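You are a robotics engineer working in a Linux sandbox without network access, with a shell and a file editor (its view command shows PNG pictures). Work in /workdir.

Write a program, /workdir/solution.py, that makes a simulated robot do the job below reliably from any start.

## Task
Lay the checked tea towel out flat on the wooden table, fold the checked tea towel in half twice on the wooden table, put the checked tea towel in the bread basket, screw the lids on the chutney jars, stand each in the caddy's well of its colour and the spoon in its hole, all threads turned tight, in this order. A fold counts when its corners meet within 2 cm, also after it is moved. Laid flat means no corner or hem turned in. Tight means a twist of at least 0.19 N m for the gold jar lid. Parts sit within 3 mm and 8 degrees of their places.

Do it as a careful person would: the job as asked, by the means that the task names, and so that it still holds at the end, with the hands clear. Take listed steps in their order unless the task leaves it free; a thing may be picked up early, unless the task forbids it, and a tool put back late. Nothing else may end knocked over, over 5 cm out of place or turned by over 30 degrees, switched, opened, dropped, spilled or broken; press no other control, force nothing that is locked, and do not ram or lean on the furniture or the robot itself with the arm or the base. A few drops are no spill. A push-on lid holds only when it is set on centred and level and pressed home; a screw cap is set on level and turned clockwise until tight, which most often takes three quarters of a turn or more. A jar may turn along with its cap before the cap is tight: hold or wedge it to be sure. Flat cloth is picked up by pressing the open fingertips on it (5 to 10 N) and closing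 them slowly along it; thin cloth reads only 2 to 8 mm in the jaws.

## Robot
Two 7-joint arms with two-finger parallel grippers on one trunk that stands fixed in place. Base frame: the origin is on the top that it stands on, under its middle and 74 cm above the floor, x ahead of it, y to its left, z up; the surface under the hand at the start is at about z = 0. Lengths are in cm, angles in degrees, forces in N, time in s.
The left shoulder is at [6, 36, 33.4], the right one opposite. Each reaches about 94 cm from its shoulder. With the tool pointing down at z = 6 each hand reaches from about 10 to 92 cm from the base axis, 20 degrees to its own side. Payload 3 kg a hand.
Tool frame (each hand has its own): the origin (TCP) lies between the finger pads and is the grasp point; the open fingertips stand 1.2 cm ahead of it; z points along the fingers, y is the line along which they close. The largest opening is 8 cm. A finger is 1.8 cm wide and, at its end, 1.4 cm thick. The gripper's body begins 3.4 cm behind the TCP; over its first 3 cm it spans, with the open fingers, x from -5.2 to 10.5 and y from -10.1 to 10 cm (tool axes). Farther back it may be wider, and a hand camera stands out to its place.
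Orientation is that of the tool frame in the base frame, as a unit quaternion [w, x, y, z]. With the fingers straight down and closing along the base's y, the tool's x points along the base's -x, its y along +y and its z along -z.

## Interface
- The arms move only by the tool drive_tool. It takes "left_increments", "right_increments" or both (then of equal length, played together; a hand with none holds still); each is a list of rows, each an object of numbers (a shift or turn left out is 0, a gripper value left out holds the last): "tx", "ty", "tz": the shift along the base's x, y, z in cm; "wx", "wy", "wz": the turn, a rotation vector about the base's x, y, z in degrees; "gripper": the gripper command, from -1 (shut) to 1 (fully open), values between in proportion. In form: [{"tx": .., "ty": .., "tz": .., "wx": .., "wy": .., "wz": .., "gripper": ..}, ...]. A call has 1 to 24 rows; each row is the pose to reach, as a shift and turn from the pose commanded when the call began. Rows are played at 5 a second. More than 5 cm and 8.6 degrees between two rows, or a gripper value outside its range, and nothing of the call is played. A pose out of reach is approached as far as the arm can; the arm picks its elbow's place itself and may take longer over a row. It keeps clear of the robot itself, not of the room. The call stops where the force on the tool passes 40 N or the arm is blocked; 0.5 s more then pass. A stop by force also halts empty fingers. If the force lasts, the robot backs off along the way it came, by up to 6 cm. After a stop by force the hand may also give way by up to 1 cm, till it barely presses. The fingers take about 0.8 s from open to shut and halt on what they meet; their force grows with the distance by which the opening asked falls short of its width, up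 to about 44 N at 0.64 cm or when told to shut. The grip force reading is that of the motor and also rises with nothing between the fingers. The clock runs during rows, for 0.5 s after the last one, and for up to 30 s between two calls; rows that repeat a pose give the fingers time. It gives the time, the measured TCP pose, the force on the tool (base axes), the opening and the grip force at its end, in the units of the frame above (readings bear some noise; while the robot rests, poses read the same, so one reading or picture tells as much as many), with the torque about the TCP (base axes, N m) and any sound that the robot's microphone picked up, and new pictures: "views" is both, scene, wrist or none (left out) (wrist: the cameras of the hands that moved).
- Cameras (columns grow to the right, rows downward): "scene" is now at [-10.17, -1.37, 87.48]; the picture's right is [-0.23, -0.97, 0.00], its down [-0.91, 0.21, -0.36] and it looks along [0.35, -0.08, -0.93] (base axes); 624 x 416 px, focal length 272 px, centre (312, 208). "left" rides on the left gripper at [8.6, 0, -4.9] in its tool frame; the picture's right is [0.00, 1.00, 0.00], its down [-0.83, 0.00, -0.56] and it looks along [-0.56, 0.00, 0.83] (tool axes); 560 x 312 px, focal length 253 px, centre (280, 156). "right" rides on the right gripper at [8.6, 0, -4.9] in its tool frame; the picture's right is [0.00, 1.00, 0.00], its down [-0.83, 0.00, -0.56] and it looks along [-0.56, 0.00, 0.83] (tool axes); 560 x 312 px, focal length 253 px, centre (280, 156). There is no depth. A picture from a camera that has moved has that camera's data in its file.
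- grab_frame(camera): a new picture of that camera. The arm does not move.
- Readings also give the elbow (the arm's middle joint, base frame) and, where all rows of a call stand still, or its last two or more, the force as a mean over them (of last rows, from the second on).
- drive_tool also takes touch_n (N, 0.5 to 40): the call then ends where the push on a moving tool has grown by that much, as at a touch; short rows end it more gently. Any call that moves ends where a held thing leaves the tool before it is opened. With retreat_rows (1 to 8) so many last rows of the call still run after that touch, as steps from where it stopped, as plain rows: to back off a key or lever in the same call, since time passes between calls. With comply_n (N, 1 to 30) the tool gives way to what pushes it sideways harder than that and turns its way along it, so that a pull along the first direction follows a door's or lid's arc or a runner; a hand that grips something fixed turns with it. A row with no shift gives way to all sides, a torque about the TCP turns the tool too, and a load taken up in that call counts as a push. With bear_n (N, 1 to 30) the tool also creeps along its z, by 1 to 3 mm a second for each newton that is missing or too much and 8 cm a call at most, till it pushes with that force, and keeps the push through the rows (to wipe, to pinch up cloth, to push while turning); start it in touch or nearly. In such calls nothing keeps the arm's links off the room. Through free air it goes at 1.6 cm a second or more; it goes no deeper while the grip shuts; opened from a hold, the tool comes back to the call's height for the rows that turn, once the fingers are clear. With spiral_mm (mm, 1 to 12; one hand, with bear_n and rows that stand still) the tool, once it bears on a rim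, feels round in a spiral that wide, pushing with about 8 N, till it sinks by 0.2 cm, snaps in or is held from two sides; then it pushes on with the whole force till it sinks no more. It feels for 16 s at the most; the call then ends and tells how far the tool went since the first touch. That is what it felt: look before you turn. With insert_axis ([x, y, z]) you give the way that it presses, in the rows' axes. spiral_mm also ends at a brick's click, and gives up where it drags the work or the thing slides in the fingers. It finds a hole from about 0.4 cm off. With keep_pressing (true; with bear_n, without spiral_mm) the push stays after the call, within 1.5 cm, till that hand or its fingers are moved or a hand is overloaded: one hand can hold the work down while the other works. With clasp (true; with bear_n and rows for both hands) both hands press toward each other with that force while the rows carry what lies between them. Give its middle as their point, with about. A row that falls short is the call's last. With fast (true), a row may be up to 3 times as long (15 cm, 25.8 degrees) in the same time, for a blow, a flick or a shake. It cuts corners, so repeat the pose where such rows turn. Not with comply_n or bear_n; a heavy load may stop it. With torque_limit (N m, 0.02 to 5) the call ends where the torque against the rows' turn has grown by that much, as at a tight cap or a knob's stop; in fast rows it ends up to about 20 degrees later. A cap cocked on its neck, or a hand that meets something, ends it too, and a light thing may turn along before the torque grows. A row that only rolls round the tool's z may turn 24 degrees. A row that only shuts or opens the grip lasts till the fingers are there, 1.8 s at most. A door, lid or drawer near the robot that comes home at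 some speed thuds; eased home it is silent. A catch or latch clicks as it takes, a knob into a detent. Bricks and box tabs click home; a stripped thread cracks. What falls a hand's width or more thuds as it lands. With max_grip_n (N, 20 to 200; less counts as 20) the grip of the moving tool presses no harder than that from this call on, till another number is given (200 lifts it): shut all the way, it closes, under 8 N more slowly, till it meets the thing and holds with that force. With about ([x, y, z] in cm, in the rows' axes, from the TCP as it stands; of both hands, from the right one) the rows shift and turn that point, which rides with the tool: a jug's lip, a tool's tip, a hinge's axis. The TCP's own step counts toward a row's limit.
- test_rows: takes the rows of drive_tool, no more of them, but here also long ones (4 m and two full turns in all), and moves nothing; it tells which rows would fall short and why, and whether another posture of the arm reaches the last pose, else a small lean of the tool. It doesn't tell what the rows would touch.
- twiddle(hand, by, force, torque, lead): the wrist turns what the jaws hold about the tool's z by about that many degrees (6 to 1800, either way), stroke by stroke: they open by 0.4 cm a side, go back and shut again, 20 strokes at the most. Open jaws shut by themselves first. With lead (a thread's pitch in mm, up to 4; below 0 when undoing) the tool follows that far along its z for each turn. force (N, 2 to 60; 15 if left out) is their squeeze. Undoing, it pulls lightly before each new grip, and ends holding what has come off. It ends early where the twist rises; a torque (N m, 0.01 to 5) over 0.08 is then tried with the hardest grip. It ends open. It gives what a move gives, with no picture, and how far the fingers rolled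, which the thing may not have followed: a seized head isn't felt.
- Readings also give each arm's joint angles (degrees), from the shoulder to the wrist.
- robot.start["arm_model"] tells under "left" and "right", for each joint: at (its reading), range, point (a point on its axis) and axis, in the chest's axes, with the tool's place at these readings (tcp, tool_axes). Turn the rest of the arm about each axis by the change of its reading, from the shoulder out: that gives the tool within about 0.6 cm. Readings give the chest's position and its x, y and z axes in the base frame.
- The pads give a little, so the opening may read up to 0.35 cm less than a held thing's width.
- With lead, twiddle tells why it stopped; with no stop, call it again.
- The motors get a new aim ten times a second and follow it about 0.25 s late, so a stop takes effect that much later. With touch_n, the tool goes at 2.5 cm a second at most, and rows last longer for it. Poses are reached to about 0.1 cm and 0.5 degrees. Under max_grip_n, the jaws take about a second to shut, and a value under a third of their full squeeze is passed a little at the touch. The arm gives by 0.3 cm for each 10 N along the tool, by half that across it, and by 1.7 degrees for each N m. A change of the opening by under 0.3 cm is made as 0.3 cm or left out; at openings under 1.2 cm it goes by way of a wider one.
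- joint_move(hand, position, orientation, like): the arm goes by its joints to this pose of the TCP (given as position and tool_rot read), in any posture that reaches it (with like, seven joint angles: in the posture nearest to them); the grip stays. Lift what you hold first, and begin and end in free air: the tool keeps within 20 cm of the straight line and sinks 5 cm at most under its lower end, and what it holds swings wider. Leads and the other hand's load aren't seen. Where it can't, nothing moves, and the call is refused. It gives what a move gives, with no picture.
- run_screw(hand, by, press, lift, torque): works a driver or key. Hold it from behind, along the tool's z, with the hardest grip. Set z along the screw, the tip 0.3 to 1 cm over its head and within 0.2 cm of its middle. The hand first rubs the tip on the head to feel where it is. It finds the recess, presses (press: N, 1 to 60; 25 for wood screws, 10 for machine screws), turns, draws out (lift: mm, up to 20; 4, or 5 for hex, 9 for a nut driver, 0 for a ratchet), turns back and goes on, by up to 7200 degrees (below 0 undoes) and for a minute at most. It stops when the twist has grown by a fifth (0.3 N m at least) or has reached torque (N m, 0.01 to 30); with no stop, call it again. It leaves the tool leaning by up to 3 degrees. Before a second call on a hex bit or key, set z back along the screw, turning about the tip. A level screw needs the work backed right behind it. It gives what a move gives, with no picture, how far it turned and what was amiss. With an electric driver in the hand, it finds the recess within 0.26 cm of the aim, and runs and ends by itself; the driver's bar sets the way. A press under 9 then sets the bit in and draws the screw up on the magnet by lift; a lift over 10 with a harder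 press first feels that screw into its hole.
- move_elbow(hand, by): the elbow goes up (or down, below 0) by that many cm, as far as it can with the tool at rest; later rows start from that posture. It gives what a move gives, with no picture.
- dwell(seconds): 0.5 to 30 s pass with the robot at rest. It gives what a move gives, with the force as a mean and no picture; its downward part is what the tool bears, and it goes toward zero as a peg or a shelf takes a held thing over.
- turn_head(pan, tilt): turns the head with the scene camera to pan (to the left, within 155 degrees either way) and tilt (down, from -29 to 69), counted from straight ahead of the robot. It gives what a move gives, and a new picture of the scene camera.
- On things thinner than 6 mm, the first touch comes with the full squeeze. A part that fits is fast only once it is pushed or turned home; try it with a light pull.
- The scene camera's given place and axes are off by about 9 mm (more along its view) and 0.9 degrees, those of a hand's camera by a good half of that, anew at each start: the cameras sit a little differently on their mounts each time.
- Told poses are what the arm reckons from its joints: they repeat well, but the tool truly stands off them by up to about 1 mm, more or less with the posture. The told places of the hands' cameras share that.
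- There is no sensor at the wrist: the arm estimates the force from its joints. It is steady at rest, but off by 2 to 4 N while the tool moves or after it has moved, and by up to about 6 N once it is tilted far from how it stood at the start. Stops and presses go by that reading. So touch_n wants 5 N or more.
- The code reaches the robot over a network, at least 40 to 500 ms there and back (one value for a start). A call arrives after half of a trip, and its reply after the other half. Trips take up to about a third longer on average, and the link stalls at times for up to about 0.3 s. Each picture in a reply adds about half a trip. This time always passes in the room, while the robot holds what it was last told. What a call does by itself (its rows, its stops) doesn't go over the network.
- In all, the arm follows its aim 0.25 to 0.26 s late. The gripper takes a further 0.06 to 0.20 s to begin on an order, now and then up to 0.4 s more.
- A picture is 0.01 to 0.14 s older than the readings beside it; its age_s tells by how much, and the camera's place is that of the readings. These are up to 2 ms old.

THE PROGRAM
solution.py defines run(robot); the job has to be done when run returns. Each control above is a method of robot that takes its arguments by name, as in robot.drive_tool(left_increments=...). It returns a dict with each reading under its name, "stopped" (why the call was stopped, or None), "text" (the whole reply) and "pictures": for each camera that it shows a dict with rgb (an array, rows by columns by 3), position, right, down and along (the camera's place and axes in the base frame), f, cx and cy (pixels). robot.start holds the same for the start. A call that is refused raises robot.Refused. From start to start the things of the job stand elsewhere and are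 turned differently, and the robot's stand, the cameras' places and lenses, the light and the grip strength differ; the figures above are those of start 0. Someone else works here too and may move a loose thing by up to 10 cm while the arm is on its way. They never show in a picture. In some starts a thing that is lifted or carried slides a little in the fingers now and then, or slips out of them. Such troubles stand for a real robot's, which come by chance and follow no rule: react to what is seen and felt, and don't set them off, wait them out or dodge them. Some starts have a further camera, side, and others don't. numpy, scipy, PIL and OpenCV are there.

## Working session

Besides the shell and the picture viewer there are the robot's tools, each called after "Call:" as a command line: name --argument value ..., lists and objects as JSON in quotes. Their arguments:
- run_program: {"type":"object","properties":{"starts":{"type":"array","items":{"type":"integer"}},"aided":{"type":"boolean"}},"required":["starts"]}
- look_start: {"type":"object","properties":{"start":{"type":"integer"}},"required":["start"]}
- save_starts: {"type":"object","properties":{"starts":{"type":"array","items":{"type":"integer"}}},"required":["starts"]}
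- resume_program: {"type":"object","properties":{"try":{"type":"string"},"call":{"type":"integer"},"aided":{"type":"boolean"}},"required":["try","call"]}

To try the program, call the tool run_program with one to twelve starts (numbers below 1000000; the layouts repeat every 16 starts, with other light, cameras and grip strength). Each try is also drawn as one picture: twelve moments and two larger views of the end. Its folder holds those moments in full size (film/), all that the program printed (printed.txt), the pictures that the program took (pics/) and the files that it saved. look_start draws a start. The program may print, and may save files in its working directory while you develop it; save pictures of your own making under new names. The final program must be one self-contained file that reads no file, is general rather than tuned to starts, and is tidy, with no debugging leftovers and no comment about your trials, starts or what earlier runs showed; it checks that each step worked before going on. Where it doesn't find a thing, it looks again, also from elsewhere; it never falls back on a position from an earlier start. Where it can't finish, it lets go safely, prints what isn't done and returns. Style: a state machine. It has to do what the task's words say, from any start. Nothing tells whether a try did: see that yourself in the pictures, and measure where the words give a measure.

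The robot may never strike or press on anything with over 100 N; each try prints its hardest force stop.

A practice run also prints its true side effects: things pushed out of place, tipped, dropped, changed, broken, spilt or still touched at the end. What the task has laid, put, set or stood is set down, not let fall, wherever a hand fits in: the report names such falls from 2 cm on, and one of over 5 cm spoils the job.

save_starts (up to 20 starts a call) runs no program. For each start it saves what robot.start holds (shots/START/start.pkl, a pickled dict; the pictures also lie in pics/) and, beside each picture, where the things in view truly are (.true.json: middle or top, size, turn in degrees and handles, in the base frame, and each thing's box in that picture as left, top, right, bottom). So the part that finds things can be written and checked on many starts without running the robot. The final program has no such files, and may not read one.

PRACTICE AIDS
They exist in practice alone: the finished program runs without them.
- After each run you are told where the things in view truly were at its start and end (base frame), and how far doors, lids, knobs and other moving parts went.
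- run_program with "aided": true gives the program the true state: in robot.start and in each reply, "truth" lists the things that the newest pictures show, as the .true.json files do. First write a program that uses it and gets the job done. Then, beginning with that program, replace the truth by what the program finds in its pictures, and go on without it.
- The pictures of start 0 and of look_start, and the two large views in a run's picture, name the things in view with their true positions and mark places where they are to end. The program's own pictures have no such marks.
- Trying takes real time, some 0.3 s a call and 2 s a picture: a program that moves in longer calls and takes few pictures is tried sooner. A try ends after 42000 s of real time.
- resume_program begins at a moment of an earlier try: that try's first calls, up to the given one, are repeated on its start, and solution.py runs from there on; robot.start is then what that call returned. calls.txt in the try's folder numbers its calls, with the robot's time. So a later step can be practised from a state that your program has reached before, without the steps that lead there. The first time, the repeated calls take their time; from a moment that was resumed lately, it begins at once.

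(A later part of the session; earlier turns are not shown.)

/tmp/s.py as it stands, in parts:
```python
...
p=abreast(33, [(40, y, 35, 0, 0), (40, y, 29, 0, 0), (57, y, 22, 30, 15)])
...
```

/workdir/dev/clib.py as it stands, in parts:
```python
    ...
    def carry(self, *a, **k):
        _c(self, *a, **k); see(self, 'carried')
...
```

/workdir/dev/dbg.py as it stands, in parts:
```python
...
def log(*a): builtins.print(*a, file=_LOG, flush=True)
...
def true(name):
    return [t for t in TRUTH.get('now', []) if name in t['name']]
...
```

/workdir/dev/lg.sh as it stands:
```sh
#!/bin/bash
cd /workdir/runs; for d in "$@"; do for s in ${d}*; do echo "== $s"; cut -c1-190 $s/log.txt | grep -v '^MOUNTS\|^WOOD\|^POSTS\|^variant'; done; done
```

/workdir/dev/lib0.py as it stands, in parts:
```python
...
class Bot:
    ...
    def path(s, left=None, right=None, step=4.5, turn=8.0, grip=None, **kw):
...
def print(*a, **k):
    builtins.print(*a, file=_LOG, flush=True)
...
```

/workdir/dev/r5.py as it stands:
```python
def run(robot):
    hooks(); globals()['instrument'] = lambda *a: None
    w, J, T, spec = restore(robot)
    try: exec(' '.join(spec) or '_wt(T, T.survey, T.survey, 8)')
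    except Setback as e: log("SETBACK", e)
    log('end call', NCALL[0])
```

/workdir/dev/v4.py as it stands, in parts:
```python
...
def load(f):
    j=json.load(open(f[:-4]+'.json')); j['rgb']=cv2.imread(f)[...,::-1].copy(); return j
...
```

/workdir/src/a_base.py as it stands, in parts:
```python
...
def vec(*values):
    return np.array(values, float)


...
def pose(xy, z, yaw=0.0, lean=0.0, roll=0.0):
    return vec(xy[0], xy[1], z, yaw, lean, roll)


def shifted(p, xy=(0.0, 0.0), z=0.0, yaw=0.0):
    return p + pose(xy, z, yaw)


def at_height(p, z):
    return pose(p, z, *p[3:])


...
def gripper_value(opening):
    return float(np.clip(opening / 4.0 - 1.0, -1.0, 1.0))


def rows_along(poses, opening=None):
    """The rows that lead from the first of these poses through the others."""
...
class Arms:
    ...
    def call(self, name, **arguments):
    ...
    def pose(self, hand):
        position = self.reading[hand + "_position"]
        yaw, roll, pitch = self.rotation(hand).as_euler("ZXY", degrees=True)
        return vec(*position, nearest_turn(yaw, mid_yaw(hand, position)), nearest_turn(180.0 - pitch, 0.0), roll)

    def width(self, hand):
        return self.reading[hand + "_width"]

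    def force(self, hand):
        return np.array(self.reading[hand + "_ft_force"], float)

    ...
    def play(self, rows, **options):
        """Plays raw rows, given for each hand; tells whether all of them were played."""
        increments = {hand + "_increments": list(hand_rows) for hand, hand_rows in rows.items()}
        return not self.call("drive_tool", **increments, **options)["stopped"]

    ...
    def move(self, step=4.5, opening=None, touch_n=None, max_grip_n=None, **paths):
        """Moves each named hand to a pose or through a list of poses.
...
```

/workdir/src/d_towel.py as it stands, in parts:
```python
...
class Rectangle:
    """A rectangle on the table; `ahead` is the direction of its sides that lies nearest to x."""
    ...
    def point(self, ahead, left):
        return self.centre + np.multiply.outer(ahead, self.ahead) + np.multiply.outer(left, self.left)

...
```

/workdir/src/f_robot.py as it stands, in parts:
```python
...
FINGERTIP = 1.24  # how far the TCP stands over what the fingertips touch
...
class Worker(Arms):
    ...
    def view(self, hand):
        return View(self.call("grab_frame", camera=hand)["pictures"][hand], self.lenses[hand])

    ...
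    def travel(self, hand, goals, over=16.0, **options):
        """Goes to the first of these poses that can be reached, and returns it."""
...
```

```bash
cd /workdir; cat src/d_towel.py src/e_basket.py dev/dbg.py
```

```text
# ---------------------------------------------------------------- finding the towel

LENGTH, WIDTH, CHECK = 39.6, 31.5, 1.98
FINGER_ROW = 228  # a hand camera sees its own fingers below this row


class Corner:
    """A point of the towel's outline, the heading from it into the cloth, and how like a true corner it looks."""

    def __init__(self, xy, inward, likeness):
        self.xy, self.inward, self.likeness = xy, inward, likeness


class Rectangle:
    """A rectangle on the table; `ahead` is the direction of its sides that lies nearest to x."""

    def __init__(self, centre, yaw, depth, breadth):
        self.centre, self.yaw, self.depth, self.breadth = centre, yaw, depth, breadth
        self.ahead, self.left = toward(yaw), toward(yaw + 90)

    def point(self, ahead, left):
        return self.centre + np.multiply.outer(ahead, self.ahead) + np.multiply.outer(left, self.left)

    def corners(self):
        return self.point(self.depth / 2 * vec(-1, -1, 1, 1), self.breadth / 2 * vec(-1, 1, 1, -1))


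def checks(along, across):
    """The redness of the weave at these distances from the outer edges of a red check."""
    first, second = (np.clip(0.5 + 1.5 * np.sin(np.pi * d / CHECK), 0, 1) for d in (along, across))
    return 0.25 * (first + second) + 0.5 * first * second


def correlation(a, b):
    a, b = (x - x.mean(axis=-1, keepdims=True) for x in (a, b))
    return (a * b).sum(axis=-1) / np.sqrt((a * a).sum(axis=-1) * (b * b).sum(axis=-1) + 1e-9)


class Towel:
    """The towel as one picture shows it, mapped onto the level z. Its red checks tell it from other things."""

    def __init__(self, view, near, reach=32.0, z=0.15, last_row=FINGER_ROW):
        grid = self.grid = Grid(near - reach, near + reach, 0.14)
        colours = view.sample(grid.xy, z)
        seen = np.isfinite(colours[..., 0]) & (view.project(with_height(grid.xy, z))[..., 1] < last_row)
        red, yellow = (np.where(seen, tint, 0).astype(np.float32)
                       for tint in view.tint(cv2.GaussianBlur(np.nan_to_num(colours), (0, 0), 1.0)))
        self.redness = red
        spots = cv2.morphologyEx(((red > 0.12) & (red - yellow > 0.3)).astype(np.uint8), cv2.MORPH_OPEN, grid.disc(0.3))
        labels, count = ndimage.label(cv2.dilate(spots, grid.disc(2.2)))
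        numbers = [ndimage.label(spots * (labels == label))[1] for label in range(1, count + 1)]
        self.found = max(numbers, default=0) >= 3
        if not self.found:
            return
        mask = self.cloth_around(spots * (labels == 1 + np.argmax(numbers)), red, yellow, seen)
        contour = max(cv2.findContours(mask, cv2.RETR_EXTERNAL, cv2.CHAIN_APPROX_NONE)[0], key=cv2.contourArea)
        self.mask = cv2.drawContours(np.zeros_like(mask), [contour], 0, 1, cv2.FILLED)
        self.soft_mask = cv2.GaussianBlur(self.mask.astype(np.float32), (0, 0), 1.0)
        self.outline = grid.low + grid.cell * contour[:, 0]
        self.centre = grid.xy[self.mask > 0].mean(axis=0)
        self.area = self.mask.sum() * grid.cell ** 2
        self.in_sight = cv2.erode(seen.astype(np.uint8), grid.disc(0.7), borderValue=0)
        self.whole = bool(self.in_sight[contour[:, 0, 1], contour[:, 0, 0]].all())

    def cloth_around(self, spots, red, yellow, seen):
        """Cloth is less yellow than the wood next to it, even where that shines."""
        grid = self.grid
        distance = ndimage.distance_transform_edt(spots == 0) * grid.cell
        core = cv2.morphologyEx(spots, cv2.MORPH_CLOSE, grid.disc(2.4)) > 0
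        shade = yellow - 0.6 * np.maximum(red - yellow - 0.15, 0)
        cloth = grid.mean_where(shade, core & (cv2.dilate(spots, grid.disc(0.3)) == 0), 2.0)
        shade = np.minimum(shade - cloth, 0.3)
        wood = grid.mean_over(cv2.dilate(grid.mean_over(shade * seen, 0.4), grid.disc(1.5)), 0.8)
        for _ in range(3):
            mask = seen & (((shade < wood / 2) & (distance < 3.4)) | (core & (shade < 0.09)))
            mask = cv2.morphologyEx(mask.astype(np.uint8), cv2.MORPH_OPEN, grid.disc(0.15))
            bare = seen & (ndimage.binary_fill_holes(cv2.dilate(mask, grid.disc(0.3))) == 0) & (shade > 0.02)
            wood = grid.mean_where(shade, bare, 0.6)
        return mask

    def corners(self, least=0.72):
        """The true corners that lie flat and free, the clearest first."""
        cover = self.grid.at(self.grid.mean_over(self.mask, 2.0), self.outline)
        peaks = (cover == ndimage.minimum_filter1d(cover, 31, mode="wrap")) & (cover > 0.15) & (cover < 0.4)
        peaks &= self.grid.at(self.in_sight, self.outline) > 0.9
        fitted = sorted((self.fit_corner(xy) for xy in self.outline[peaks]), key=lambda corner: -corner.likeness)
        return [corner for i, corner in enumerate(fitted)
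                if corner.likeness > least and all(norm(corner.xy - other.xy) > 2 for other in fitted[:i])]

    def inward_at(self, xy, radius):
        close = (self.mask > 0) & (np.linalg.norm(self.grid.xy - xy, axis=2) < radius)
        return heading(self.grid.xy[close].mean(axis=0) - xy)

    def fit_corner(self, guess):
        """Fits two square edges to the outline here and compares the cloth between them with the weave."""
        steps = np.arange(0.3, 4.6, 0.3)
        rim = np.concatenate([np.c_[steps, 0 * steps + gap] for gap in (0.2, 0.45, -0.2, -0.45)])
        rim, side = np.r_[rim, rim[:, ::-1]], np.tile(np.sign(rim[:, 1]), 2)
        shifts, inward = np.arange(-0.75, 0.76, 0.15), self.inward_at(guess, 3.5)
        places = guess + np.array(list(itertools.product(shifts, shifts)))
        best = (-1.0,)
        for angle in inward + np.arange(-12, 12.1, 2):
            edges = np.array([toward(angle - 45), toward(angle + 45)])
            fits = (2 * self.grid.at(self.soft_mask, places[:, None] + rim @ edges) - 1) @ side / len(side)
            best = max(best, (fits.max(), angle, places[fits.argmax()], edges), key=lambda trial: trial[0])
        fit, angle, xy, edges = best
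        patch = np.array(list(itertools.product(steps, steps)))
        weaves = np.array([checks(*(patch + CHECK * vec(*phase)).T) for phase in itertools.product((0, 1), (0, 1))])
        return Corner(xy, angle, min(fit, correlation(weaves, self.grid.at(self.redness, xy + patch @ edges)).max()))

    def tip(self, direction):
        """The end of the towel in this direction: a true corner if one lies there, else its farthest point."""
        reach = self.outline @ direction
        corners = [corner for corner in self.corners(0.6) if corner.xy @ direction > reach.max() - 2.5]
        xy = self.outline[reach.argmax()]
        return corners[0] if corners else Corner(xy, self.inward_at(xy, 7.0), 0.0)

    def near_side(self):
        """The right and left ends of the longest straight stretch of the outline that faces the robot."""
        hull = cv2.convexHull(self.outline.astype(np.float32))
        points = cv2.approxPolyDP(hull, 0.9, True)[:, 0].astype(float)
        sides = [sorted(ends, key=lambda xy: xy[1]) for ends in zip(points, np.roll(points, 1, axis=0))]
        return max(sides, key=lambda ends: (ends[1][1] - ends[0][1]) * (ends[0][0] + ends[1][0] < 2 * self.centre[0]))

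    def rectangle(self):
        """The rectangle along the outline's four sides, and how far the outline strays from it."""
        centre, _, angle = cv2.minAreaRect(self.outline.astype(np.float32))
        centre, yaw = np.array(centre), nearest_turn(angle, 0.0, 90.0)
        for _ in range(3):
            local = (self.outline - centre) @ np.array([toward(yaw), toward(yaw + 90)]).T
            sides = np.c_[local, -local]
            nearest = (sides - sides.max(axis=0)).argmax(axis=1)
            offsets = np.array([np.median(sides[nearest == i, i]) for i in range(4)])
            across, gaps = (sides[np.arange(len(sides)), (nearest + k) % 4] for k in (1, 0))
            gaps = gaps - offsets[nearest]
            centre = centre + (offsets[:2] - offsets[2:]) / 2 @ np.array([toward(yaw), toward(yaw + 90)])
            yaw -= math.degrees(np.clip(gaps, -0.5, 0.5) @ across / (across @ across))
        box = Rectangle(centre, yaw, *(offsets[:2] + offsets[2:] + self.grid.cell))
        missing = max(np.linalg.norm(self.outline - corner, axis=1).min() for corner in box.corners())
        return box, max(np.abs(gaps).max(), missing - 0.3)

    def evenness(self, box):
        """How well the worst patch of the rectangle shows one regular weave that runs along its sides."""
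        steps = np.arange(-2.8, 2.9, 0.4)
        patch = np.array(list(itertools.product(steps, steps)))
        phases = np.arange(0, 2 * CHECK, CHECK / 6)
        weaves = np.array([checks(*(patch + phase).T) for phase in itertools.product(phases, phases)])
        spans = [np.linspace(3.4 - size / 2, size / 2 - 3.4, round(size / 3.5)) for size in (box.depth, box.breadth)]
        return min(correlation(weaves, self.grid.at(self.redness, box.point(*(patch + middle).T))).max()
                   for middle in itertools.product(*spans))


# ---------------------------------------------------------------- finding the basket

BASKET_LENGTH, BASKET_WIDTH, BASKET_RIM, BASKET_FLOOR = 28.0, 23.0, 3.8, 0.5


def find_basket(view, near, reach):
    """The basket's rim as a rectangle, or None. Wicker is more golden than the table and all else on it."""
    grid = Grid(near - reach - 19, near + reach + 19, 0.25)
    red, yellow = view.tint(view.sample(grid.xy, BASKET_RIM))
    known = np.nan_to_num(yellow, nan=-1.0) > -0.2
    gold = np.where(known, np.clip((yellow - red) / 0.12, 0, 1) - 0.5, 0).astype(np.float32)

    def band(yaw, offset):
        """Points along the rim's straight parts, so far outside its edge."""
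        along, across = (np.linspace(2.5 - size / 2, size / 2 - 2.5, 24) for size in (BASKET_LENGTH, BASKET_WIDTH))
        box = Rectangle(np.zeros(2), yaw, BASKET_LENGTH, BASKET_WIDTH)
        return np.array([box.point(along, side * (BASKET_WIDTH / 2 + offset)) for side in (-1, 1)]
                        + [box.point(side * (BASKET_LENGTH / 2 + offset), across) for side in (-1, 1)])

    def best_place(yaw):
        kernel = np.zeros((161, 161), np.float32)
        for offset in (-0.7, -0.3, 0.3, 0.7):
            columns, rows = np.rint(band(yaw, offset) / grid.cell).astype(int).reshape(-1, 2).T + 80
            np.add.at(kernel, (rows, columns), -np.sign(offset))
        score = cv2.filter2D(gold, -1, kernel, borderType=cv2.BORDER_CONSTANT)
        best = np.unravel_index(score.argmax(), score.shape)
        return score[best], yaw, tuple(grid.xy[best])

    rough = max(map(best_place, range(-90, 90, 4)))[1]
    _, yaw, centre = max(map(best_place, range(rough - 3, rough + 4)))
    sides = (grid.at(gold, centre + band(yaw, -0.5)) - grid.at(gold, centre + band(yaw, 0.7))).mean(axis=1)
    if min(sides[:2].max(), sides[2:].max()) < 0.45 or norm(centre - near) > reach:
        return None
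    return Rectangle(vec(*centre), yaw, BASKET_LENGTH, BASKET_WIDTH)


# ---- dev only
import builtins, time, json, pickle
_LOG = open('log.txt', 'a')
def log(*a): builtins.print(*a, file=_LOG, flush=True)
np.set_printoptions(precision=2, suppress=True, linewidth=200)
TRUTH = {}
_T0 = time.time()
_call = Arms.call
def _traced(self, name, **kw):
    out = _call(self, name, **kw)
    if out.get('truth'): TRUTH['now'] = out['truth']; TRUTH.setdefault('all', []).append((out.get('time_s'), out['truth']))
    if out.get('stopped') and 'as was asked' not in out['stopped']: log('  STOP', out['time_s'], out['stopped'][:140])
    return out
Arms.call = _traced
def true(name):
    return [t for t in TRUTH.get('now', []) if name in t['name']]
def st(a, h, tag):
    L = a.reading; log(tag, 't', L['time_s'], a.pose(h), 'F', L[h + '_ft_force'], 'Tz', L[h + '_torque'][2], 'w', L[h + '_width'], 'g', L[h + '_gripper_force'], 'j', [round(x) for x in L[h + '_joint angles']])
def variant():
    f = '/workdir/dev/variant.txt'; k = int(open(f).read()); open(f, 'w').write(str(k + 1)); log('variant', k); return k
NCALL = [0]
def _count(robot_call):
    def f(self, *a, **k):
        NCALL[0] += 1; return robot_call(self, *a, **k)
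    return f
Arms.call = _count(Arms.call); Arms.reaches = _count(Arms.reaches)
```

```bash
cd /workdir; cat src/h_jars.py; nproc; free -g
```

```text
# ---------------------------------------------------------------- the jars and the spoon

BENCH = vec(22, 10)  # about the middle between the tray and the caddy
LID_OPENING = 6.5
THREAD_DEPTH = 0.23  # a lid sinks at least this far as it runs down its thread
SPOON_GRIP_HEIGHT, SPOON_LEAN = 8.3, -40.0
SPOON_WAITS = pose((58, 40), 12, 0, SPOON_LEAN)
OPEN, CAPPED, TIGHT, STOOD = "open", "capped", "tight", "stood"


class JarWork:
    """States for the jars and the spoon. Each one returns the state that follows.

    The spoon stands too close to the jars for a hand to work on them, so the left hand takes it
    first and holds it aside while the right hand closes the jars and stands them in the caddy.
    """

    def __init__(self, worker):
        self.worker = worker
        self.caddy = None
        self.jars = {}  # colour: middle
        self.stage = dict.fromkeys(COLOURS, OPEN)
        self.lids = []  # (middle, level of the top) of the loose lids
        self.loose_height = {}  # colour: the hand's height while it bore on the lid before the first turn
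        self.holder = None
        self.spoon_tip = None  # where the held spoon's tip is from the TCP, ahead and to the left
        self.spoon_turn = 0.0
        self.spoon_stood = False
        self.colour = COLOURS[0]  # the jar that is being worked on
        self.taken_at = None  # the pose at which the right hand took what it holds

    def undone(self):
        steps = [f"screwing the lid on the {c} jar" for c in COLOURS if self.stage[c] in (OPEN, CAPPED)]
        steps += [f"standing the {c} jar in its well" for c in COLOURS if self.stage[c] != STOOD]
        return steps + ([] if self.spoon_stood else ["standing the spoon in its hole"])

    # ---- looking

    def search(self, hand, find, what, first=None):
        """Looks down from one place after another until `find` sees what it is after."""
        places = [(BENCH + vec(*shift), 36) for shift in ((0, 0), (6, -9), (7, 7), (-4, -5), (18, 0))]
        for xy, height in ([first] if first else []) + places:
            try:
                found = find(self.worker.look_down(hand, xy, height, -26.0))
            except Setback:
                continue
            if found is not None:
                return found
        raise Setback(f"{what} is not to be seen")

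    def calibrate_cameras(self):
        """Learns how each hand's camera sits, from views of the caddy at several turns and heights."""
        worker = self.worker
        worker.move(left=[pose((45, 10), 32, -20), PARKED["left"]], right=PARKED["right"])
        for hand, side in (("right", 1), ("left", -1)):
            worker.lenses[hand].mount = np.zeros(6)
            self.caddy = Caddy(*self.search(hand, lambda view: find_empty_wells(view, BENCH, 25), "the caddy"))
            sightings = []
            for yaw, ahead, height, lean in ((140, 0, 23, -22), (105, 5, 34, -30), (90, -3, 23, -24),
                                             (40, -9, 24, -12), (10, 4, 34, -32), (-25, 0, 23, -30)):
                goal = view_pose(self.caddy.centre + ahead * toward(side * yaw), height, side * yaw, lean)
                path = worker.route(hand, goal, 16.0)
                if path is not None:
                    worker.move(**{hand: path})
                    view = worker.view(hand)
                    wells = find_empty_wells(view, self.caddy.centre, 12)
                    sightings += [] if wells is None else [(view, np.array(wells))]
            if len(sightings) < 3 or calibrate(worker.lenses[hand], sightings) > 0.25:
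                raise Setback(f"the {hand} camera's views of the caddy don't agree")
            worker.park(hand)

    def take_stock(self, view):
        """Notes where the caddy, the jars and the loose lids are; None unless this view shows them all."""
        lids = find_lids(view, BENCH, 30)
        caddy = self.caddy_in(view, lids)
        if caddy is None:
            return None
        jars = {c: caddy.wells[c] if self.stage[c] == STOOD else find_open_jar(view, c, BENCH, 30, caddy)
                for c in COLOURS}
        high = [xy for xy, level in lids if level > 5 and all(j is None or norm(xy - j) > 2 for j in jars.values())]
        covered = [c for c in COLOURS if jars[c] is None]
        if len(high) < len(covered) or any(c not in self.jars for c in covered):
            return None
        choice = min(itertools.permutations(high, len(covered)),
                     key=lambda spots: sum(norm(xy - self.jars[c]) ** 0.5 for c, xy in zip(covered, spots)))
        jars.update(zip(covered, choice))
        loose = [(xy, level) for xy, level in lids if all(norm(xy - jar) > 2 for jar in jars.values())]
        stage = {c: CAPPED if c in covered and self.stage[c] == OPEN else self.stage[c] for c in COLOURS}
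        stage.update({c: OPEN for c in COLOURS if c not in covered and stage[c] != STOOD})
        if not loose and OPEN in stage.values():
            return None
        self.caddy, self.jars, self.lids, self.stage = caddy, jars, loose, stage
        return True

    def caddy_in(self, view, lids):
        """The caddy, from its empty wells and from the lids of the jars that stand in it."""
        if STOOD not in self.stage.values():
            wells = find_empty_wells(view, self.caddy.centre, 16)
            return wells and Caddy(*wells)
        top = WELL_FLOOR + CLOSED_JAR_HEIGHT
        tops = [view.ground(view.project(with_height(xy, level)), top) for xy, level in lids if level > 5]
        options = [tops if self.stage[c] == STOOD else
                   [find_well(view, xy) for xy in find_discs(view, c, WELL_FLOOR, 2.1, self.caddy.wells[c], 14)]
                   for c in COLOURS]
        caddies = [Caddy(green, red) for green, red in itertools.product(*options)
                   if green is not None and red is not None and abs(norm(red - green) - 2 * WELL_OFFSET) < 0.5]
        caddies = [caddy for caddy in caddies if caddy.along @ self.caddy.along > 0.5]
        return min(caddies, key=lambda caddy: norm(caddy.centre - self.caddy.centre), default=None)

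    def find_caddy(self, hand):
        near = (self.caddy.centre, 24)
        self.caddy = self.search(hand, lambda v: self.caddy_in(v, find_lids(v, BENCH, 30)), "the caddy", near)

    def find_jar(self, over):
        """Measures where the jar in hand stands, from straight above it."""
        near = self.jars[self.colour]
        view = self.worker.look_down("right", near, 21, over=over)
        if self.stage[self.colour] == OPEN:
            jar = find_open_jar(view, self.colour, near, 2.0, self.caddy)
        else:
            jar = find_lid(view, near, TRAY_FLOOR + CLOSED_JAR_HEIGHT)
        if jar is None:
            raise Setback(f"the {self.colour} jar is no longer where it was")
        self.jars[self.colour] = jar
        return jar

    def posts(self, but):
        """What stands on the table, as upright posts, leaving out the thing at `but`."""
        posts = [(*xy, LID_RADIUS, 6.3) for xy in self.jars.values()] + [(*xy, LID_RADIUS, z) for xy, z in self.lids]
        posts = [post for post in posts if norm(post[:2] - but) > 1.5]
        if norm(self.holder - but) > 1.5:
            posts.append((*self.holder, 1.2, HOLDER_TOP))
        if norm(self.caddy.centre - but) > 6.5:
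            posts += [(*(self.caddy.centre + d * self.caddy.along), 4.4, CADDY_TOP) for d in (-4, 0, 4)]
        return posts

    # ---- states

    def choose_step(self):
        if self.spoon_stood:
            return self.check_result
        if self.spoon_tip is None:
            return self.take_spoon
        if not self.worker.holds("left", 0.4, 1.2):
            self.spoon_tip = None
            raise Setback("the spoon has slipped from the hand")
        if all(stage == STOOD for stage in self.stage.values()):
            return self.stand_spoon
        self.search("right", self.take_stock, "a jar, a lid or the caddy")
        for stage, state, order in ((CAPPED, self.screw_lid, COLOURS), (OPEN, self.cap_jar, COLOURS),
                                    (TIGHT, self.stand_jar, COLOURS[::-1])):
            for self.colour in order:
                if self.stage[self.colour] == stage:
                    return state
        return self.choose_step

    def take_spoon(self):
        worker = self.worker
        worker.park("right")
        self.search("left", self.take_stock, "a jar, a lid or the caddy")
        self.holder = self.search("left", lambda view: find_spoon(view, BENCH, 22), "the spoon")
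        square = nearest_turn(heading(self.jars["green"] - self.jars["red"]) - 90, -90, 180)
        yaws = sorted(range(-130, -45, 3), key=lambda yaw: abs(yaw - square) / 100 - min(1.0, clearance(
            pose(self.holder, SPOON_GRIP_HEIGHT, yaw, SPOON_LEAN), 3, self.posts(self.holder))))
        over = SPOON_TOP + 4
        looks = [view_pose(self.holder + 6.5 * toward(yaw), 26, yaw, SPOON_LEAN) for yaw in yaws]
        yaw = worker.travel("left", looks, over, opening=3.0)[3]
        foot = find_spoon(worker.view("left"), self.holder, 2.5)
        if foot is None:
            raise Setback("the spoon is no longer where it was")

        grasp = pose(foot, SPOON_GRIP_HEIGHT, yaw, SPOON_LEAN)
        worker.move(left=[at_height(backed_off(grasp, 5), over), backed_off(grasp, 5)])
        if not worker.move(left=grasp, step=1.5, touch_n=8):
            worker.move(left=backed_off(grasp, 5))
            raise Setback("something is in the way to the spoon")
        worker.grip("left", 0, max_grip_n=30)
        if not worker.holds("left", 0.4, 1.2):
            worker.grip("left", 3.0)
            worker.move(left=backed_off(grasp, 5))
            raise Setback("the fingers missed the spoon")
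        grasp = worker.pose("left")
        self.holder, self.spoon_tip, self.spoon_turn = foot, np.zeros(2), yaw - square
        worker.move(left=shifted(grasp, z=3), step=1.0)
        worker.move(left=[shifted(grasp, z=7), view_pose(foot, grasp[2] + 16.3, yaw, SPOON_LEAN)], step=2.5)
        socket = find_hole(worker.view("left"), foot, HOLDER_TOP)
        offset = (foot if socket is None else socket) - grasp[:2]
        self.spoon_tip = vec(offset @ toward(yaw), offset @ toward(yaw + 90))
        worker.move(left=[pose((40, 22), 16, yaw, SPOON_LEAN), SPOON_WAITS], step=3.0)
        return self.choose_step

    def take_lid(self, lid, top):
        """Takes a lid by its rim with the right hand, at a turn and lean that keep clear of its neighbours."""
        worker, posts, z = self.worker, self.posts(lid), top + 0.1
        middle = mid_yaw("right", lid)
        grasps = [pose(lid, z, yaw, lean) for yaw in np.arange(middle - 130, middle + 101, 10) for lean in (0, 12, 20)]
        grasps.sort(key=lambda g: abs(g[3] - 110) / 300 + g[4] / 100 - min(0.8, clearance(g, LID_OPENING, posts)))
        worker.travel("right", HUB["right"], over=12, opening=LID_OPENING)
        grasp = next((g for g in grasps[:40] if worker.reaches("right", [at_height(g, z + 9), g])), None)
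        if grasp is None:
            raise Setback("the lid is out of reach")
        worker.move(right=at_height(grasp, z + 9))
        lid = find_lid(worker.view("right"), lid, top, reach=1.2)
        if lid is None:
            raise Setback("the lid is no longer where it was")
        worker.move(right=pose(lid, z + 5, *grasp[3:]))
        if worker.feel_down("right", z - 0.5, step=1.0) > z + 0.75:
            raise Setback("the fingers did not get down beside the lid")
        worker.move(right=shifted(worker.pose("right"), z=0.1))
        self.close_on("lid")
        worker.lift("right", z + 8, step=2.0)

    def close_on(self, what):
        self.worker.grip("right", 0, max_grip_n=200)
        if not self.worker.holds("right", 4.9, 5.7):
            raise Setback(f"the fingers missed the {what}")
        self.taken_at = self.worker.pose("right")

    def let_go(self, z):
        self.worker.grip("right", LID_OPENING + 0.3)
        self.taken_at = None
        self.worker.lift("right", z)

    def cap_jar(self):
        worker = self.worker
        lid, top = min(self.lids, key=lambda found: norm(found[0] - self.jars[self.colour]))
        self.take_lid(lid, top)
        lean, rest = self.taken_at[4], self.taken_at[2] - top + TRAY_FLOOR + JAR_HEIGHT + 0.7
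        jar = self.find_jar(over=11)
        worker.travel("right", [pose(jar, rest + 1.8, yaw, lean) for yaw in (90, 50, 130)], over=10)
        if not rest - 0.9 < worker.feel_down("right", rest - 1.0, step=0.3) < rest + 1.4:
            raise Setback("the lid did not come to rest on the jar")
        self.let_go(11)
        self.stage[self.colour] = CAPPED
        self.loose_height.pop(self.colour, None)
        return self.screw_lid

    def press_on_lid(self, jar):
        """Sets the open fingertips on the lid and bears on it; returns the hand's height."""
        worker, lowest = self.worker, CLOSED_JAR_HEIGHT + FINGERTIP
        starts = [pose(jar, lowest + 2.4, mid_yaw("right", jar) + turn) for turn in (135, 100, 60)]
        worker.travel("right", starts, over=lowest + 2.4, opening=3.6)
        if not lowest - 0.4 < worker.feel_down("right", lowest - 0.5, step=0.4) < lowest + 1.9:
            raise Setback("the fingertips did not meet the lid")
        worker.play({"right": [{"tz": 0.0}] * 6}, bear_n=30)
        return worker.pose("right")[2]

    def turn_lid(self, jar, angle):
        """Turns the lid while the press keeps the jar from turning along, then eases off."""
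        worker, sign = self.worker, math.copysign(1, angle)
        worker.play({"right": [{"wz": sign * 10.0 * i} for i in range(1, 5)]}, bear_n=30)
        drift, count = jar - worker.pose("right")[:2], math.ceil((abs(angle) - 40) / 13)
        rows = [{"wz": (angle - sign * 40) * i / count, "tx": drift[0] * min(1, i / 4), "ty": drift[1] * min(1, i / 4)}
                for i in range(1, count + 1)]
        worker.play({"right": rows}, bear_n=30)

    def ease_off(self):
        self.worker.play({"right": [{"tz": z} for z in (0.5, 1.0, 2.4)]})

    def screw_lid(self):
        """Runs the lid down its thread, then turns on under a firm press till the jar slips on its base."""
        jar = self.find_jar(over=11)
        loose = self.loose_height.setdefault(self.colour, self.press_on_lid(jar))
        for stroke, angle in enumerate((-235, -235, -235, -235)):
            self.turn_lid(jar, angle)
            self.ease_off()
            if loose - self.press_on_lid(jar) > THREAD_DEPTH and stroke > 0:
                self.turn_lid(jar, -60)
                self.worker.play({"right": [{"tz": -0.2, "wz": -6.0 * i} for i in range(-1, 9) if i]})
                self.ease_off()
                self.stage[self.colour] = TIGHT
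                return self.choose_step
        self.ease_off()
        return self.reseat_lid

    def reseat_lid(self):
        """Undoes a lid that would not run down, lifts it off and sets it on anew."""
        worker, jar = self.worker, self.find_jar(over=11)
        for _ in range(3):
            worker.travel("right", pose(jar, 9.3, mid_yaw("right", jar) - 110), over=9.3, opening=3.6)
            worker.feel_down("right", CLOSED_JAR_HEIGHT + FINGERTIP - 0.5, step=0.4)
            self.turn_lid(jar, 200)
            self.ease_off()
        self.lids = [(self.find_jar(over=11), TRAY_FLOOR + JAR_HEIGHT + 0.7)]
        self.stage[self.colour] = OPEN
        return self.cap_jar

    def stand_jar(self):
        worker = self.worker
        self.find_caddy("right")
        jar, well = self.find_jar(over=11), self.caddy.wells[self.colour]
        posts, z = self.posts(jar), TRAY_FLOOR + CLOSED_JAR_HEIGHT - 1.0
        across = nearest_turn(self.caddy.yaw + 90, 160, 180)
        yaws = sorted(np.arange(across - 180, across + 41, 10), key=lambda yaw: abs(yaw - across) / 300 - min(
            0.8, clearance(pose(jar, z, yaw), LID_OPENING, posts)))
        worker.travel("right", [pose(jar, z + 4, yaw) for yaw in yaws], over=z + 4, opening=LID_OPENING)
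        if worker.feel_down("right", z, step=1.0) > z + 0.4:
            raise Setback("the fingers did not get down beside the jar")
        self.close_on("jar")

        seated = self.taken_at[2] - TRAY_FLOOR + WELL_FLOOR
        path = self.way_to_well(jar, well, seated + 3.3, across)
        worker.lift("right", path[0][2], step=1.5)
        worker.move(right=path, step=2.5)
        if worker.feel_down("right", seated - 0.7, step=0.4) > seated + 0.3:
            worker.feel_down("right", seated - 0.7, step=0.3, force=9)
        if worker.pose("right")[2] > seated + 1.2:
            raise Setback("the jar did not slide into its well")
        worker.move(right=shifted(worker.pose("right"), z=0.1))
        self.let_go(12)
        view = worker.look_down("right", well, 21, over=12)
        if find_lid(view, well, WELL_FLOOR + CLOSED_JAR_HEIGHT, reach=1.0) is None:
            self.jars[self.colour] = well
            raise Setback("the jar does not stand in its well")
        self.stage[self.colour] = STOOD
        return self.choose_step

    def way_to_well(self, jar, well, z, across):
        """Poses that carry a jar low round the other jar, or else over it."""
        other = next(xy for colour, xy in self.jars.items() if colour != self.colour)
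        side = toward(self.caddy.yaw) * math.copysign(1, (jar - well) @ toward(self.caddy.yaw))
        for corners in ([well + 7 * side], [jar - 7 * side, well + 7 * side]):
            points = [jar] + corners + [well]
            line = np.concatenate([np.linspace(a, b, 20) for a, b in zip(points, points[1:])])
            if np.linalg.norm(line - other, axis=1).min() > 2 * LID_RADIUS + 1.0:
                break
        else:
            points, z = [jar, well], z + 3.6
        return [pose(jar, z, self.taken_at[3])] + [pose(xy, z, across) for xy in points[1:]]

    def stand_spoon(self):
        worker = self.worker
        worker.park("right")
        seated, depth = SPOON_GRIP_HEIGHT - TRAY_FLOOR + WELL_FLOOR, CADDY_TOP - WELL_FLOOR
        worker.travel("left", pose((38, 20), 17, -90, SPOON_LEAN), over=14, step=3.0)
        yaws = sorted(range(-150, -45, 3), key=lambda yaw: abs(yaw - self.caddy.yaw - self.spoon_turn))
        yaw = next((yaw for yaw in yaws if worker.reaches("left", [
            view_pose(self.caddy.hole, 25.5, yaw, SPOON_LEAN), pose(self.caddy.hole, seated, yaw, SPOON_LEAN)])), None)
        if yaw is None:
            raise Setback("the spoon's hole is out of reach")

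        def hole_in(view):
            caddy = self.caddy_in(view, find_lids(view, BENCH, 30))
            self.caddy = caddy or self.caddy
            return caddy and (caddy.hole, find_hole(view, caddy.hole, CADDY_TOP - 0.1))

        for height in (34, 25.5):
            worker.travel("left", view_pose(self.caddy.hole, height, yaw, SPOON_LEAN), over=16, step=3.0)
            found = hole_in(worker.view("left"))
        if found is None:
            raise Setback("the caddy is not to be seen")
        hole = found[0] if found[1] is None else (found[0] + found[1]) / 2
        aim = hole - self.spoon_tip[0] * toward(yaw) - self.spoon_tip[1] * toward(yaw + 90)

        worker.move(left=[pose(aim, seated + 8, yaw, SPOON_LEAN)], step=2.5)
        highest = 0.0
        for shift in [np.zeros(2)] + [r * toward(yaw + a) for r in (0.3, 0.6) for a in (0, 180, 90, 270, 45, 225)]:
            worker.move(left=pose(aim + shift, max(highest, seated + depth + 0.8) + 0.7, yaw, SPOON_LEAN), step=2.0)
            z = worker.feel_down("left", seated - 0.5, step=0.3)
            highest = max(highest, z)
            if z < max(seated + 1.0, highest - 1.2):
                break
            worker.lift("left", z + 1.0)
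        else:
            worker.lift("left", 17)
            raise Setback("the spoon did not find its hole")
        worker.grip("left", 3.0)
        self.spoon_tip, self.spoon_stood = None, True
        away = backed_off(worker.pose("left"), 4.5)
        worker.move(left=[away, at_height(away, SPOON_TOP + 4)], step=2.0)
        return self.check_result

    def check_result(self):
        self.find_caddy("left")
        view = self.worker.look_down("left", self.caddy.hole + 2.0 * toward(self.caddy.yaw), 28, over=17)
        self.spoon_stood = spoon_stands(view, self.caddy.hole)
        if not self.spoon_stood:
            raise Setback("the spoon does not stand in its hole")
        return None

    def recover(self):
        """Puts back what the right hand still holds, and gets it clear."""
        worker = self.worker
        if self.taken_at is not None and worker.holds("right", 4.5, 5.7):
            worker.travel("right", shifted(self.taken_at, z=2.5), over=self.taken_at[2] + 7, step=2.5)
            worker.feel_down("right", self.taken_at[2] - 1.0, step=0.4)
        if worker.pose("right")[2] < 12:
            self.let_go(12)
        self.taken_at = None


def backed_off(p, distance):
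    """The pose that lies this far back along the fingers."""
    return np.r_[p[:3] - distance * rotation(p).apply([0, 0, 1]), p[3:]]
2
               total        used        free      shared  buff/cache   available
Mem:               3           0           3           0           0           3
Swap:              0           0           0
```

```bash
cd /workdir; dev/lg.sh 081 082; sed -n '186,225p' runs/081_start4/calls.txt | cut -c1-150; python3 - <<'E'
import pickle
A=pickle.load(open('/workdir/runs/079_start4/truth.pkl','rb')) if __import__('os').path.exists('/workdir/runs/079_start4/truth.pkl') else None
import glob,json
f=sorted(glob.glob('/workdir/runs/081_start4/pics/*.true.json'))
print(len(f))
if f: print([t for t in json.load(open(f[-1])) if 'towel' in t['name']])
E
```

```text
== 081_start4
['079_start4', '2', '1', '163', 'P.update(low=2.0,lift=5.5,dz=.3,op=5,inset=3.9);_wt(T,T.survey,T.survey,5)']
survey  321.2 call 163
   look l True [51.15 29.47] 16.1x39.5 y0.1 s1.00 e0.85 (58.2,9.4|0.89) (42.9,49.0|0.88) (58.9,49.3|0.87) 
         open 0.49 top 2.1 [[57.9,9.7,0.1],[58.4,9.5,0.3],[58.7,49.0,0.2],[58.5,49.3,0.1]] 
fold_again  323.4 call 166
   pinch r [44.4  29.01  0.13] w0.64
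   w 0.46
   hang0 open 0.08 top 25.5 [[57.7,22.3,5.6],[57.9,21.4,6.1],[58.9,23.6,6.1],[58.6,23.8,5.4]] SPREAD 2.60
   hang open 0.08 top 22.4 [[76.3,32.3,4.2],[76.8,32.8,5.0],[73.6,33.2,4.0],[74.3,33.2,3.7]] SPREAD 3.38
survey  391.6 call 188
   look l True [54.82 24.93] 20.2x16.1 y4.7 s0.52 e0.69 (44.0,32.2|0.89) (45.6,16.0|0.87) (64.4,33.8|0.75) 
         open 0.26 top 2.9 [[64.4,33.0,0.7],[64.1,33.4,0.9],[63.3,33.8,0.3],[64.5,33.3,0.1]] SPREAD 1.42
put_in_basket  401.6 call 193
   basket (array([ 20.5, -56.5]), 6) ([20.5, -56.4], 6.0)
   pinch r [46.15 24.21 94.73] w0.32
   hang open 0.08 top 27.8 [[40.5,-47.9,7.9],[41.7,-49.6,10.2],[42.8,-46.2,7.6],[42.0,-47.1,7.8]] SPREAD 4.42
   basket None ([20.5, -56.4], 6.0)
check_basket  447.7 call 217
   basket (array([ 20.5, -56.5]), 6) ([20.5, -56.4], 6.0)
   BASKET [ 20.5 -56.5] 6 open 0.26 top 3.1 [[12.7,-64.6,1.7],[14.9,-65.6,1.5],[13.5,-66.2,0.7],[12.9,-65.3,0.6]] SPREAD 2.42
end call 221
== 082_start4
['079_start4', '3', '1', '186', '_wt(T,T.survey,T.survey,3)']
survey  387.4 call 186
   look l True [55.98 24.75] 20.2x16.2 y2.3 s0.80 e0.73 (46.5,16.1|0.88) (45.4,32.4|0.88) (65.8,33.2|0.81) 
         open 0.25 top 2.8 [[66.0,32.3,0.5],[65.4,33.1,0.9],[64.1,33.2,0.3],[65.4,32.8,0.1]] SPREAD 2.11
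put_in_basket  389.7 call 189
   basket (array([ 20.5, -56.5]), 6) ([20.5, -56.4], 6.0)
   pinch r [47.63 24.42 92.28] w0.29
   hang open 0.09 top 27.7 [[40.7,-50.6,7.7],[40.4,-50.7,9.7],[42.7,-46.6,7.1],[43.0,-49.4,7.7]] SPREAD 5.37
   basket None ([20.5, -56.4], 6.0)
check_basket  441.8 call 213
   basket (array([ 20.5, -56.5]), 6) ([20.5, -56.4], 6.0)
   BASKET [ 20.5 -56.5] 6 open 0.25 top 4.3 [[12.1,-64.8,1.6],[13.8,-64.5,2.0],[12.3,-65.4,1.0],[12.4,-65.9,1.0]] SPREAD 2.22
end call 217
186 387.9 s drive_tool
187 389.4 s drive_tool
188 391.6 s drive_tool
189 392.0 s test_rows
190 396.6 s drive_tool
191 397.0 s test_rows
192 401.6 s drive_tool
193 402.0 s grab_frame
194 402.6 s test_rows
195 405.0 s drive_tool
196 405.3 s test_rows
197 407.6 s drive_tool
198 407.9 s grab_frame
199 408.7 s test_rows
200 413.8 s drive_tool
201 414.2 s grab_frame
202 415.8 s drive_tool
203 418.9 s drive_tool
204 422.1 s drive_tool
205 423.4 s drive_tool
206 426.4 s drive_tool
207 432.1 s drive_tool
208 433.3 s drive_tool
209 433.7 s grab_frame
210 434.2 s test_rows
211 437.9 s drive_tool
212 438.3 s grab_frame
213 439.0 s test_rows
214 439.4 s test_rows
215 444.6 s drive_tool
216 446.0 s drive_tool
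217 447.7 s drive_tool
218 448.0 s test_rows
219 453.6 s drive_tool
220 454.9 s drive_tool
221 455.2 s grab_frame
0
```

```bash
cd /workdir; cat > dev/tp.py <<'E'
BOX = {'081': Rectangle(vec(54.82, 24.93), 4.7, 20.2, 16.1), '082': Rectangle(vec(55.98, 24.75), 2.3, 20.2, 16.2)}
def spy(w, x, y=44):
    for lean in (-56, -48, -40):
        try:
            w.travel('left', pose((x, y), 7.6, 90, lean), over=14, opening=8); log('spy', lean); return
        except Setback as e: log(e)
def hang_log(w, hand='right'):
    w.call('grab_frame', camera='scene'); c = np.array(true('towel')[0]['own_corners']); p = w.pose(hand)
    log('  HANG w%.2f' % w.width(hand), 'len', p[2] - c[:, 2], 'y', c[:, 1] - p[1], 'x', c[:, 0] - p[0])
def tpinch(w, box, op=5.0, inset=3.9, thick=0.35, stay=1.0, press=0.27, hold=0.0, lean=0, look=False, side=0.0):
    """stay 1: inner finger stays; 0 symmetric; -1 outer stays"""
    base = box.point(inset - op / 2 - box.depth / 2, side)
    def at(k, dz):
        r = math.atan2(thick, max(k, 1.5) + 1.4)
        tip = FINGERTIP * math.cos(math.radians(lean)) + 0.9 * math.sin(math.radians(abs(lean)))
        return pose(base + stay * box.ahead * (op - max(k, .8)) / 2, tip + 0.35 - (k / 2) * math.sin(r) + dz, box.yaw + 90, lean, -math.degrees(r))
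    w.move(right=at(op, 4.0), opening=op); w.move(right=at(op, 2.5), opening=op, step=1.5)
    if look: w.view('left')
    w.play({'right': rows_along([at(op, 2.5)] + [at(op, z) for z in (1.5, .8, .45, .3, .2, .1, 0, -.4 * press, -.75 * press, -press, -press)])})
    log('  F', w.force('right'), w.pose('right'), 'z0 %.2f' % at(op, 0)[2])
    ks = np.r_[np.linspace(op, 0, 9)[1:], 0, 0]
    parts = [ks[:3], ks[3:5], ks[5:]] if look else [ks]
    last = at(op, -press)
    for part in parts:
        if look: w.view('left')
        start = last.copy(); start[2] = w.pose('right')[2]
        rows = rows_along([start] + [at(k, -press + hold) for k in part]); last = at(part[-1], -press)
        for i, (r, k) in enumerate(zip(rows, part)): r['gripper'] = gripper_value(k); r['tx'] += .001 * i
        w.play({'right': rows}); log('  F', w.force('right'), w.pose('right')[2], w.width('right'))
    if look: w.view('left')
    w.move(right=at_height(w.pose('right'), 3.5), opening=0, step=1.5)
    if look: w.view('left')
def lift_hang(w, box):
    held = w.pose('right'); held[5] = 0
    w.carry(right=[shifted(at_height(held, 12), 2 * box.ahead), pose(held[:2] + 8 * box.ahead, 25, 90, 0, 0)], step=2.5); hang_log(w)
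def t1(w, key, look=False, **k):
    box = BOX[key]
    if look: spy(w, box.point(-box.depth / 2, 0)[0] + 1)
    tpinch(w, box, look=look, **k); lift_hang(w, box)
E
dev/build.sh dev/clib.py dev/flib.py dev/tp.py src/z_main.py dev/full.py dev/r5.py
cat > dev/resume.txt <<'E'
079_start4 3 1 201 t1(w,'081',look=True,thick=0.35)
E
echo 0 > dev/variant.txt; grep -n "def play" -A6 src/a_base.py | head -3
```

```text
137:    def play(self, rows, **options):
138-        """Plays raw rows, given for each hand; tells whether all of them were played."""
139-        increments = {hand + "_increments": list(hand_rows) for hand, hand_rows in rows.items()}
```

Call:
resume_program --try "081_start4" --call 201 --aided true

```text
start 4: the program ran to its end; ended at 440 s after 17 calls; force stops 0; side effects: naan towel is still touched; picture: runs/083_start4/film.png
truly, at the start (base frame, cm): checked tea towel middle [22.6, -24.2, 1.8], its own corners [[19.6, -16.6, 0.1], [14.1, -22.2, 2.0], [29.0, -35.4, 0.3], [36.9, -20.6, 0.1]], 31% lying open; wooden table top [36.9, -26.2, 0.0], turned -90.0 degrees; bread basket top [20.5, -56.4, 0.5], turned -84.0 degrees; wooden caddy middle [23.6, 2.9, 1.2], turned -89.0 degrees; cilantro chutney jar middle [30.8, 17.1, 3.0], turned -97.0 degrees; tomato chutney jar middle [23.0, 18.1, 3.0], turned -97.0 degrees; chutney spoon middle [18.8, 15.4, 6.3], turned -97.0 degrees; gold jar lid middle [15.3, 19.1, 1.1], turned -97.0 degrees; gold jar lid middle [7.6, 20.1, 1.1], turned -97.0 degrees; leaflet middle [64.7, -18.5, 13.3], turned -90.0 degrees; bread basket middle [20.5, -56.4, 2.0], turned -84.0 degrees
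truly, at the end (base frame, cm): checked tea towel middle [56.2, 25.5, 15.6], its own corners [[58.4, 30.9, 5.6], [59.8, 32.3, 7.6], [55.1, 32.4, 6.0], [56.5, 32.2, 5.5]], 6% lying open; wooden caddy middle [23.6, 2.9, 1.2], turned -89.0 degrees; cilantro chutney jar middle [30.8, 17.1, 3.0], turned -97.0 degrees; tomato chutney jar middle [23.0, 18.1, 3.0], turned -97.0 degrees; chutney spoon middle [18.8, 15.4, 6.3], turned -97.0 degrees; gold jar lid middle [15.3, 19.1, 1.1], turned -97.0 degrees; gold jar lid middle [7.6, 20.1, 1.1], turned -97.0 degrees; narrow dish middle [19.2, 18.6, 1.3], turned -97.0 degrees
```

```bash
cd /workdir; dev/lg.sh 083; ls runs/083_start4/pics | tail -12; cat dev/mont.py; cat dev/montr.py
```

```text
== 083_start4
['079_start4', '3', '1', '201', "t1(w,'081',look=True,thick=0.35)"]
spy -56
  F [ 1.1 -1.5  5.9] [46.12 24.19  1.43 94.39 -0.21 -3.32] z0 1.45
  F [-6.4 -0.8  9.9] 1.44 2.97
  F [-9.3 -2.3 13.9] 1.44 1.76
  F [-9.1 -3.  17.2] 1.44 1.11
  HANG w0.38 len [19.18 17.18 18.98 19.38] y [6.05 7.45 7.45 7.25] x [ 2.91  4.31 -0.49  1.01]
end call 218
251_left.json
251_left.png
253_left.json
253_left.png
255_left.json
255_left.png
257_left.json
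257_left.png
259_left.json
259_left.png
261_scene.json
261_scene.png
import sys, cv2, numpy as np
# usage: mont.py out cols scale files...
out, cols, sc = sys.argv[1], int(sys.argv[2]), float(sys.argv[3])
ims=[]
for f in sys.argv[4:]:
    im=cv2.imread(f); im=cv2.resize(im,None,fx=sc,fy=sc,interpolation=cv2.INTER_CUBIC if sc>1 else cv2.INTER_AREA)
    cv2.putText(im,'/'.join(f.split('/')[-3::2])[-34:],(3,12),0,0.4,(255,255,0),1); ims.append(im)
H=max(i.shape[0] for i in ims); W=max(i.shape[1] for i in ims)
ims=[cv2.copyMakeBorder(i,0,H-i.shape[0],0,W-i.shape[1],0) for i in ims]
while len(ims)%cols: ims.append(np.zeros_like(ims[0]))
cv2.imwrite(out,np.vstack([np.hstack(ims[i:i+cols]) for i in range(0,len(ims),cols)]))
import sys,cv2,subprocess
fs=[]
for i,f in enumerate(sys.argv[4:]):
    im=cv2.imread(f)
    if 'scene' not in f: im=im[::-1,::-1]
    import os; d='/tmp/r/'+f.split('/')[-3]+'/pics'; os.makedirs(d,exist_ok=True); g=d+'/'+f.split('/')[-1]; cv2.imwrite(g,im); fs.append(g)
subprocess.run(['python3','/workdir/dev/mont.py']+sys.argv[1:4]+fs)
```

```bash
cd /workdir; cat > dev/spy.py <<'E'
import sys,cv2,glob,numpy as np
ims=[]
for d in sys.argv[2:]:
    n=int(sys.argv[1]); fs=sorted(glob.glob('/workdir/runs/%s*/pics/*_left.png'%d),key=lambda f:int(f.split('/')[-1].split('_')[0]))[-n:]
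    for f in fs:
        im=cv2.imread(f)[::-1,::-1][90:220,190:390]; im=cv2.resize(im,None,fx=2,fy=2,interpolation=cv2.INTER_CUBIC); cv2.putText(im,d+' '+f.split('/')[-1],(3,12),0,0.4,(255,255,0),1); ims.append(im)
while len(ims)%3: ims.append(np.zeros_like(ims[0]))
cv2.imwrite('/tmp/m.png',np.vstack([np.hstack(ims[i:i+3]) for i in range(0,len(ims),3)]))
E
python3 dev/spy.py 6 083
```

```text
(no output)
```

View /tmp/m.png

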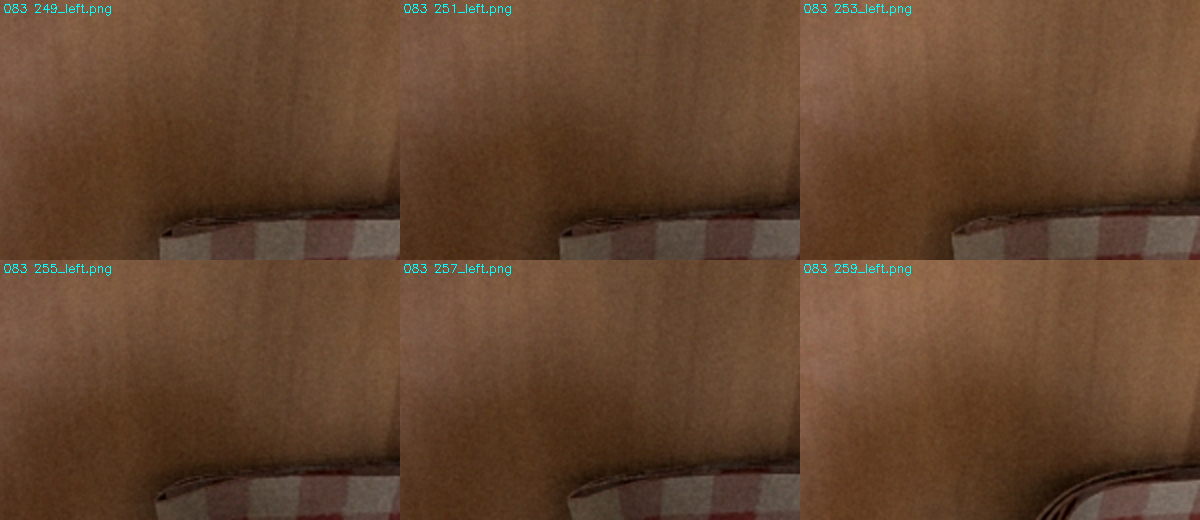

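```bash
cd /workdir; sed -i 's/\[::-1,::-1\]\[90:220,190:390\]/[20:150,200:400]/' dev/spy.py; python3 dev/spy.py 6 083
```

```text
(no output)
```

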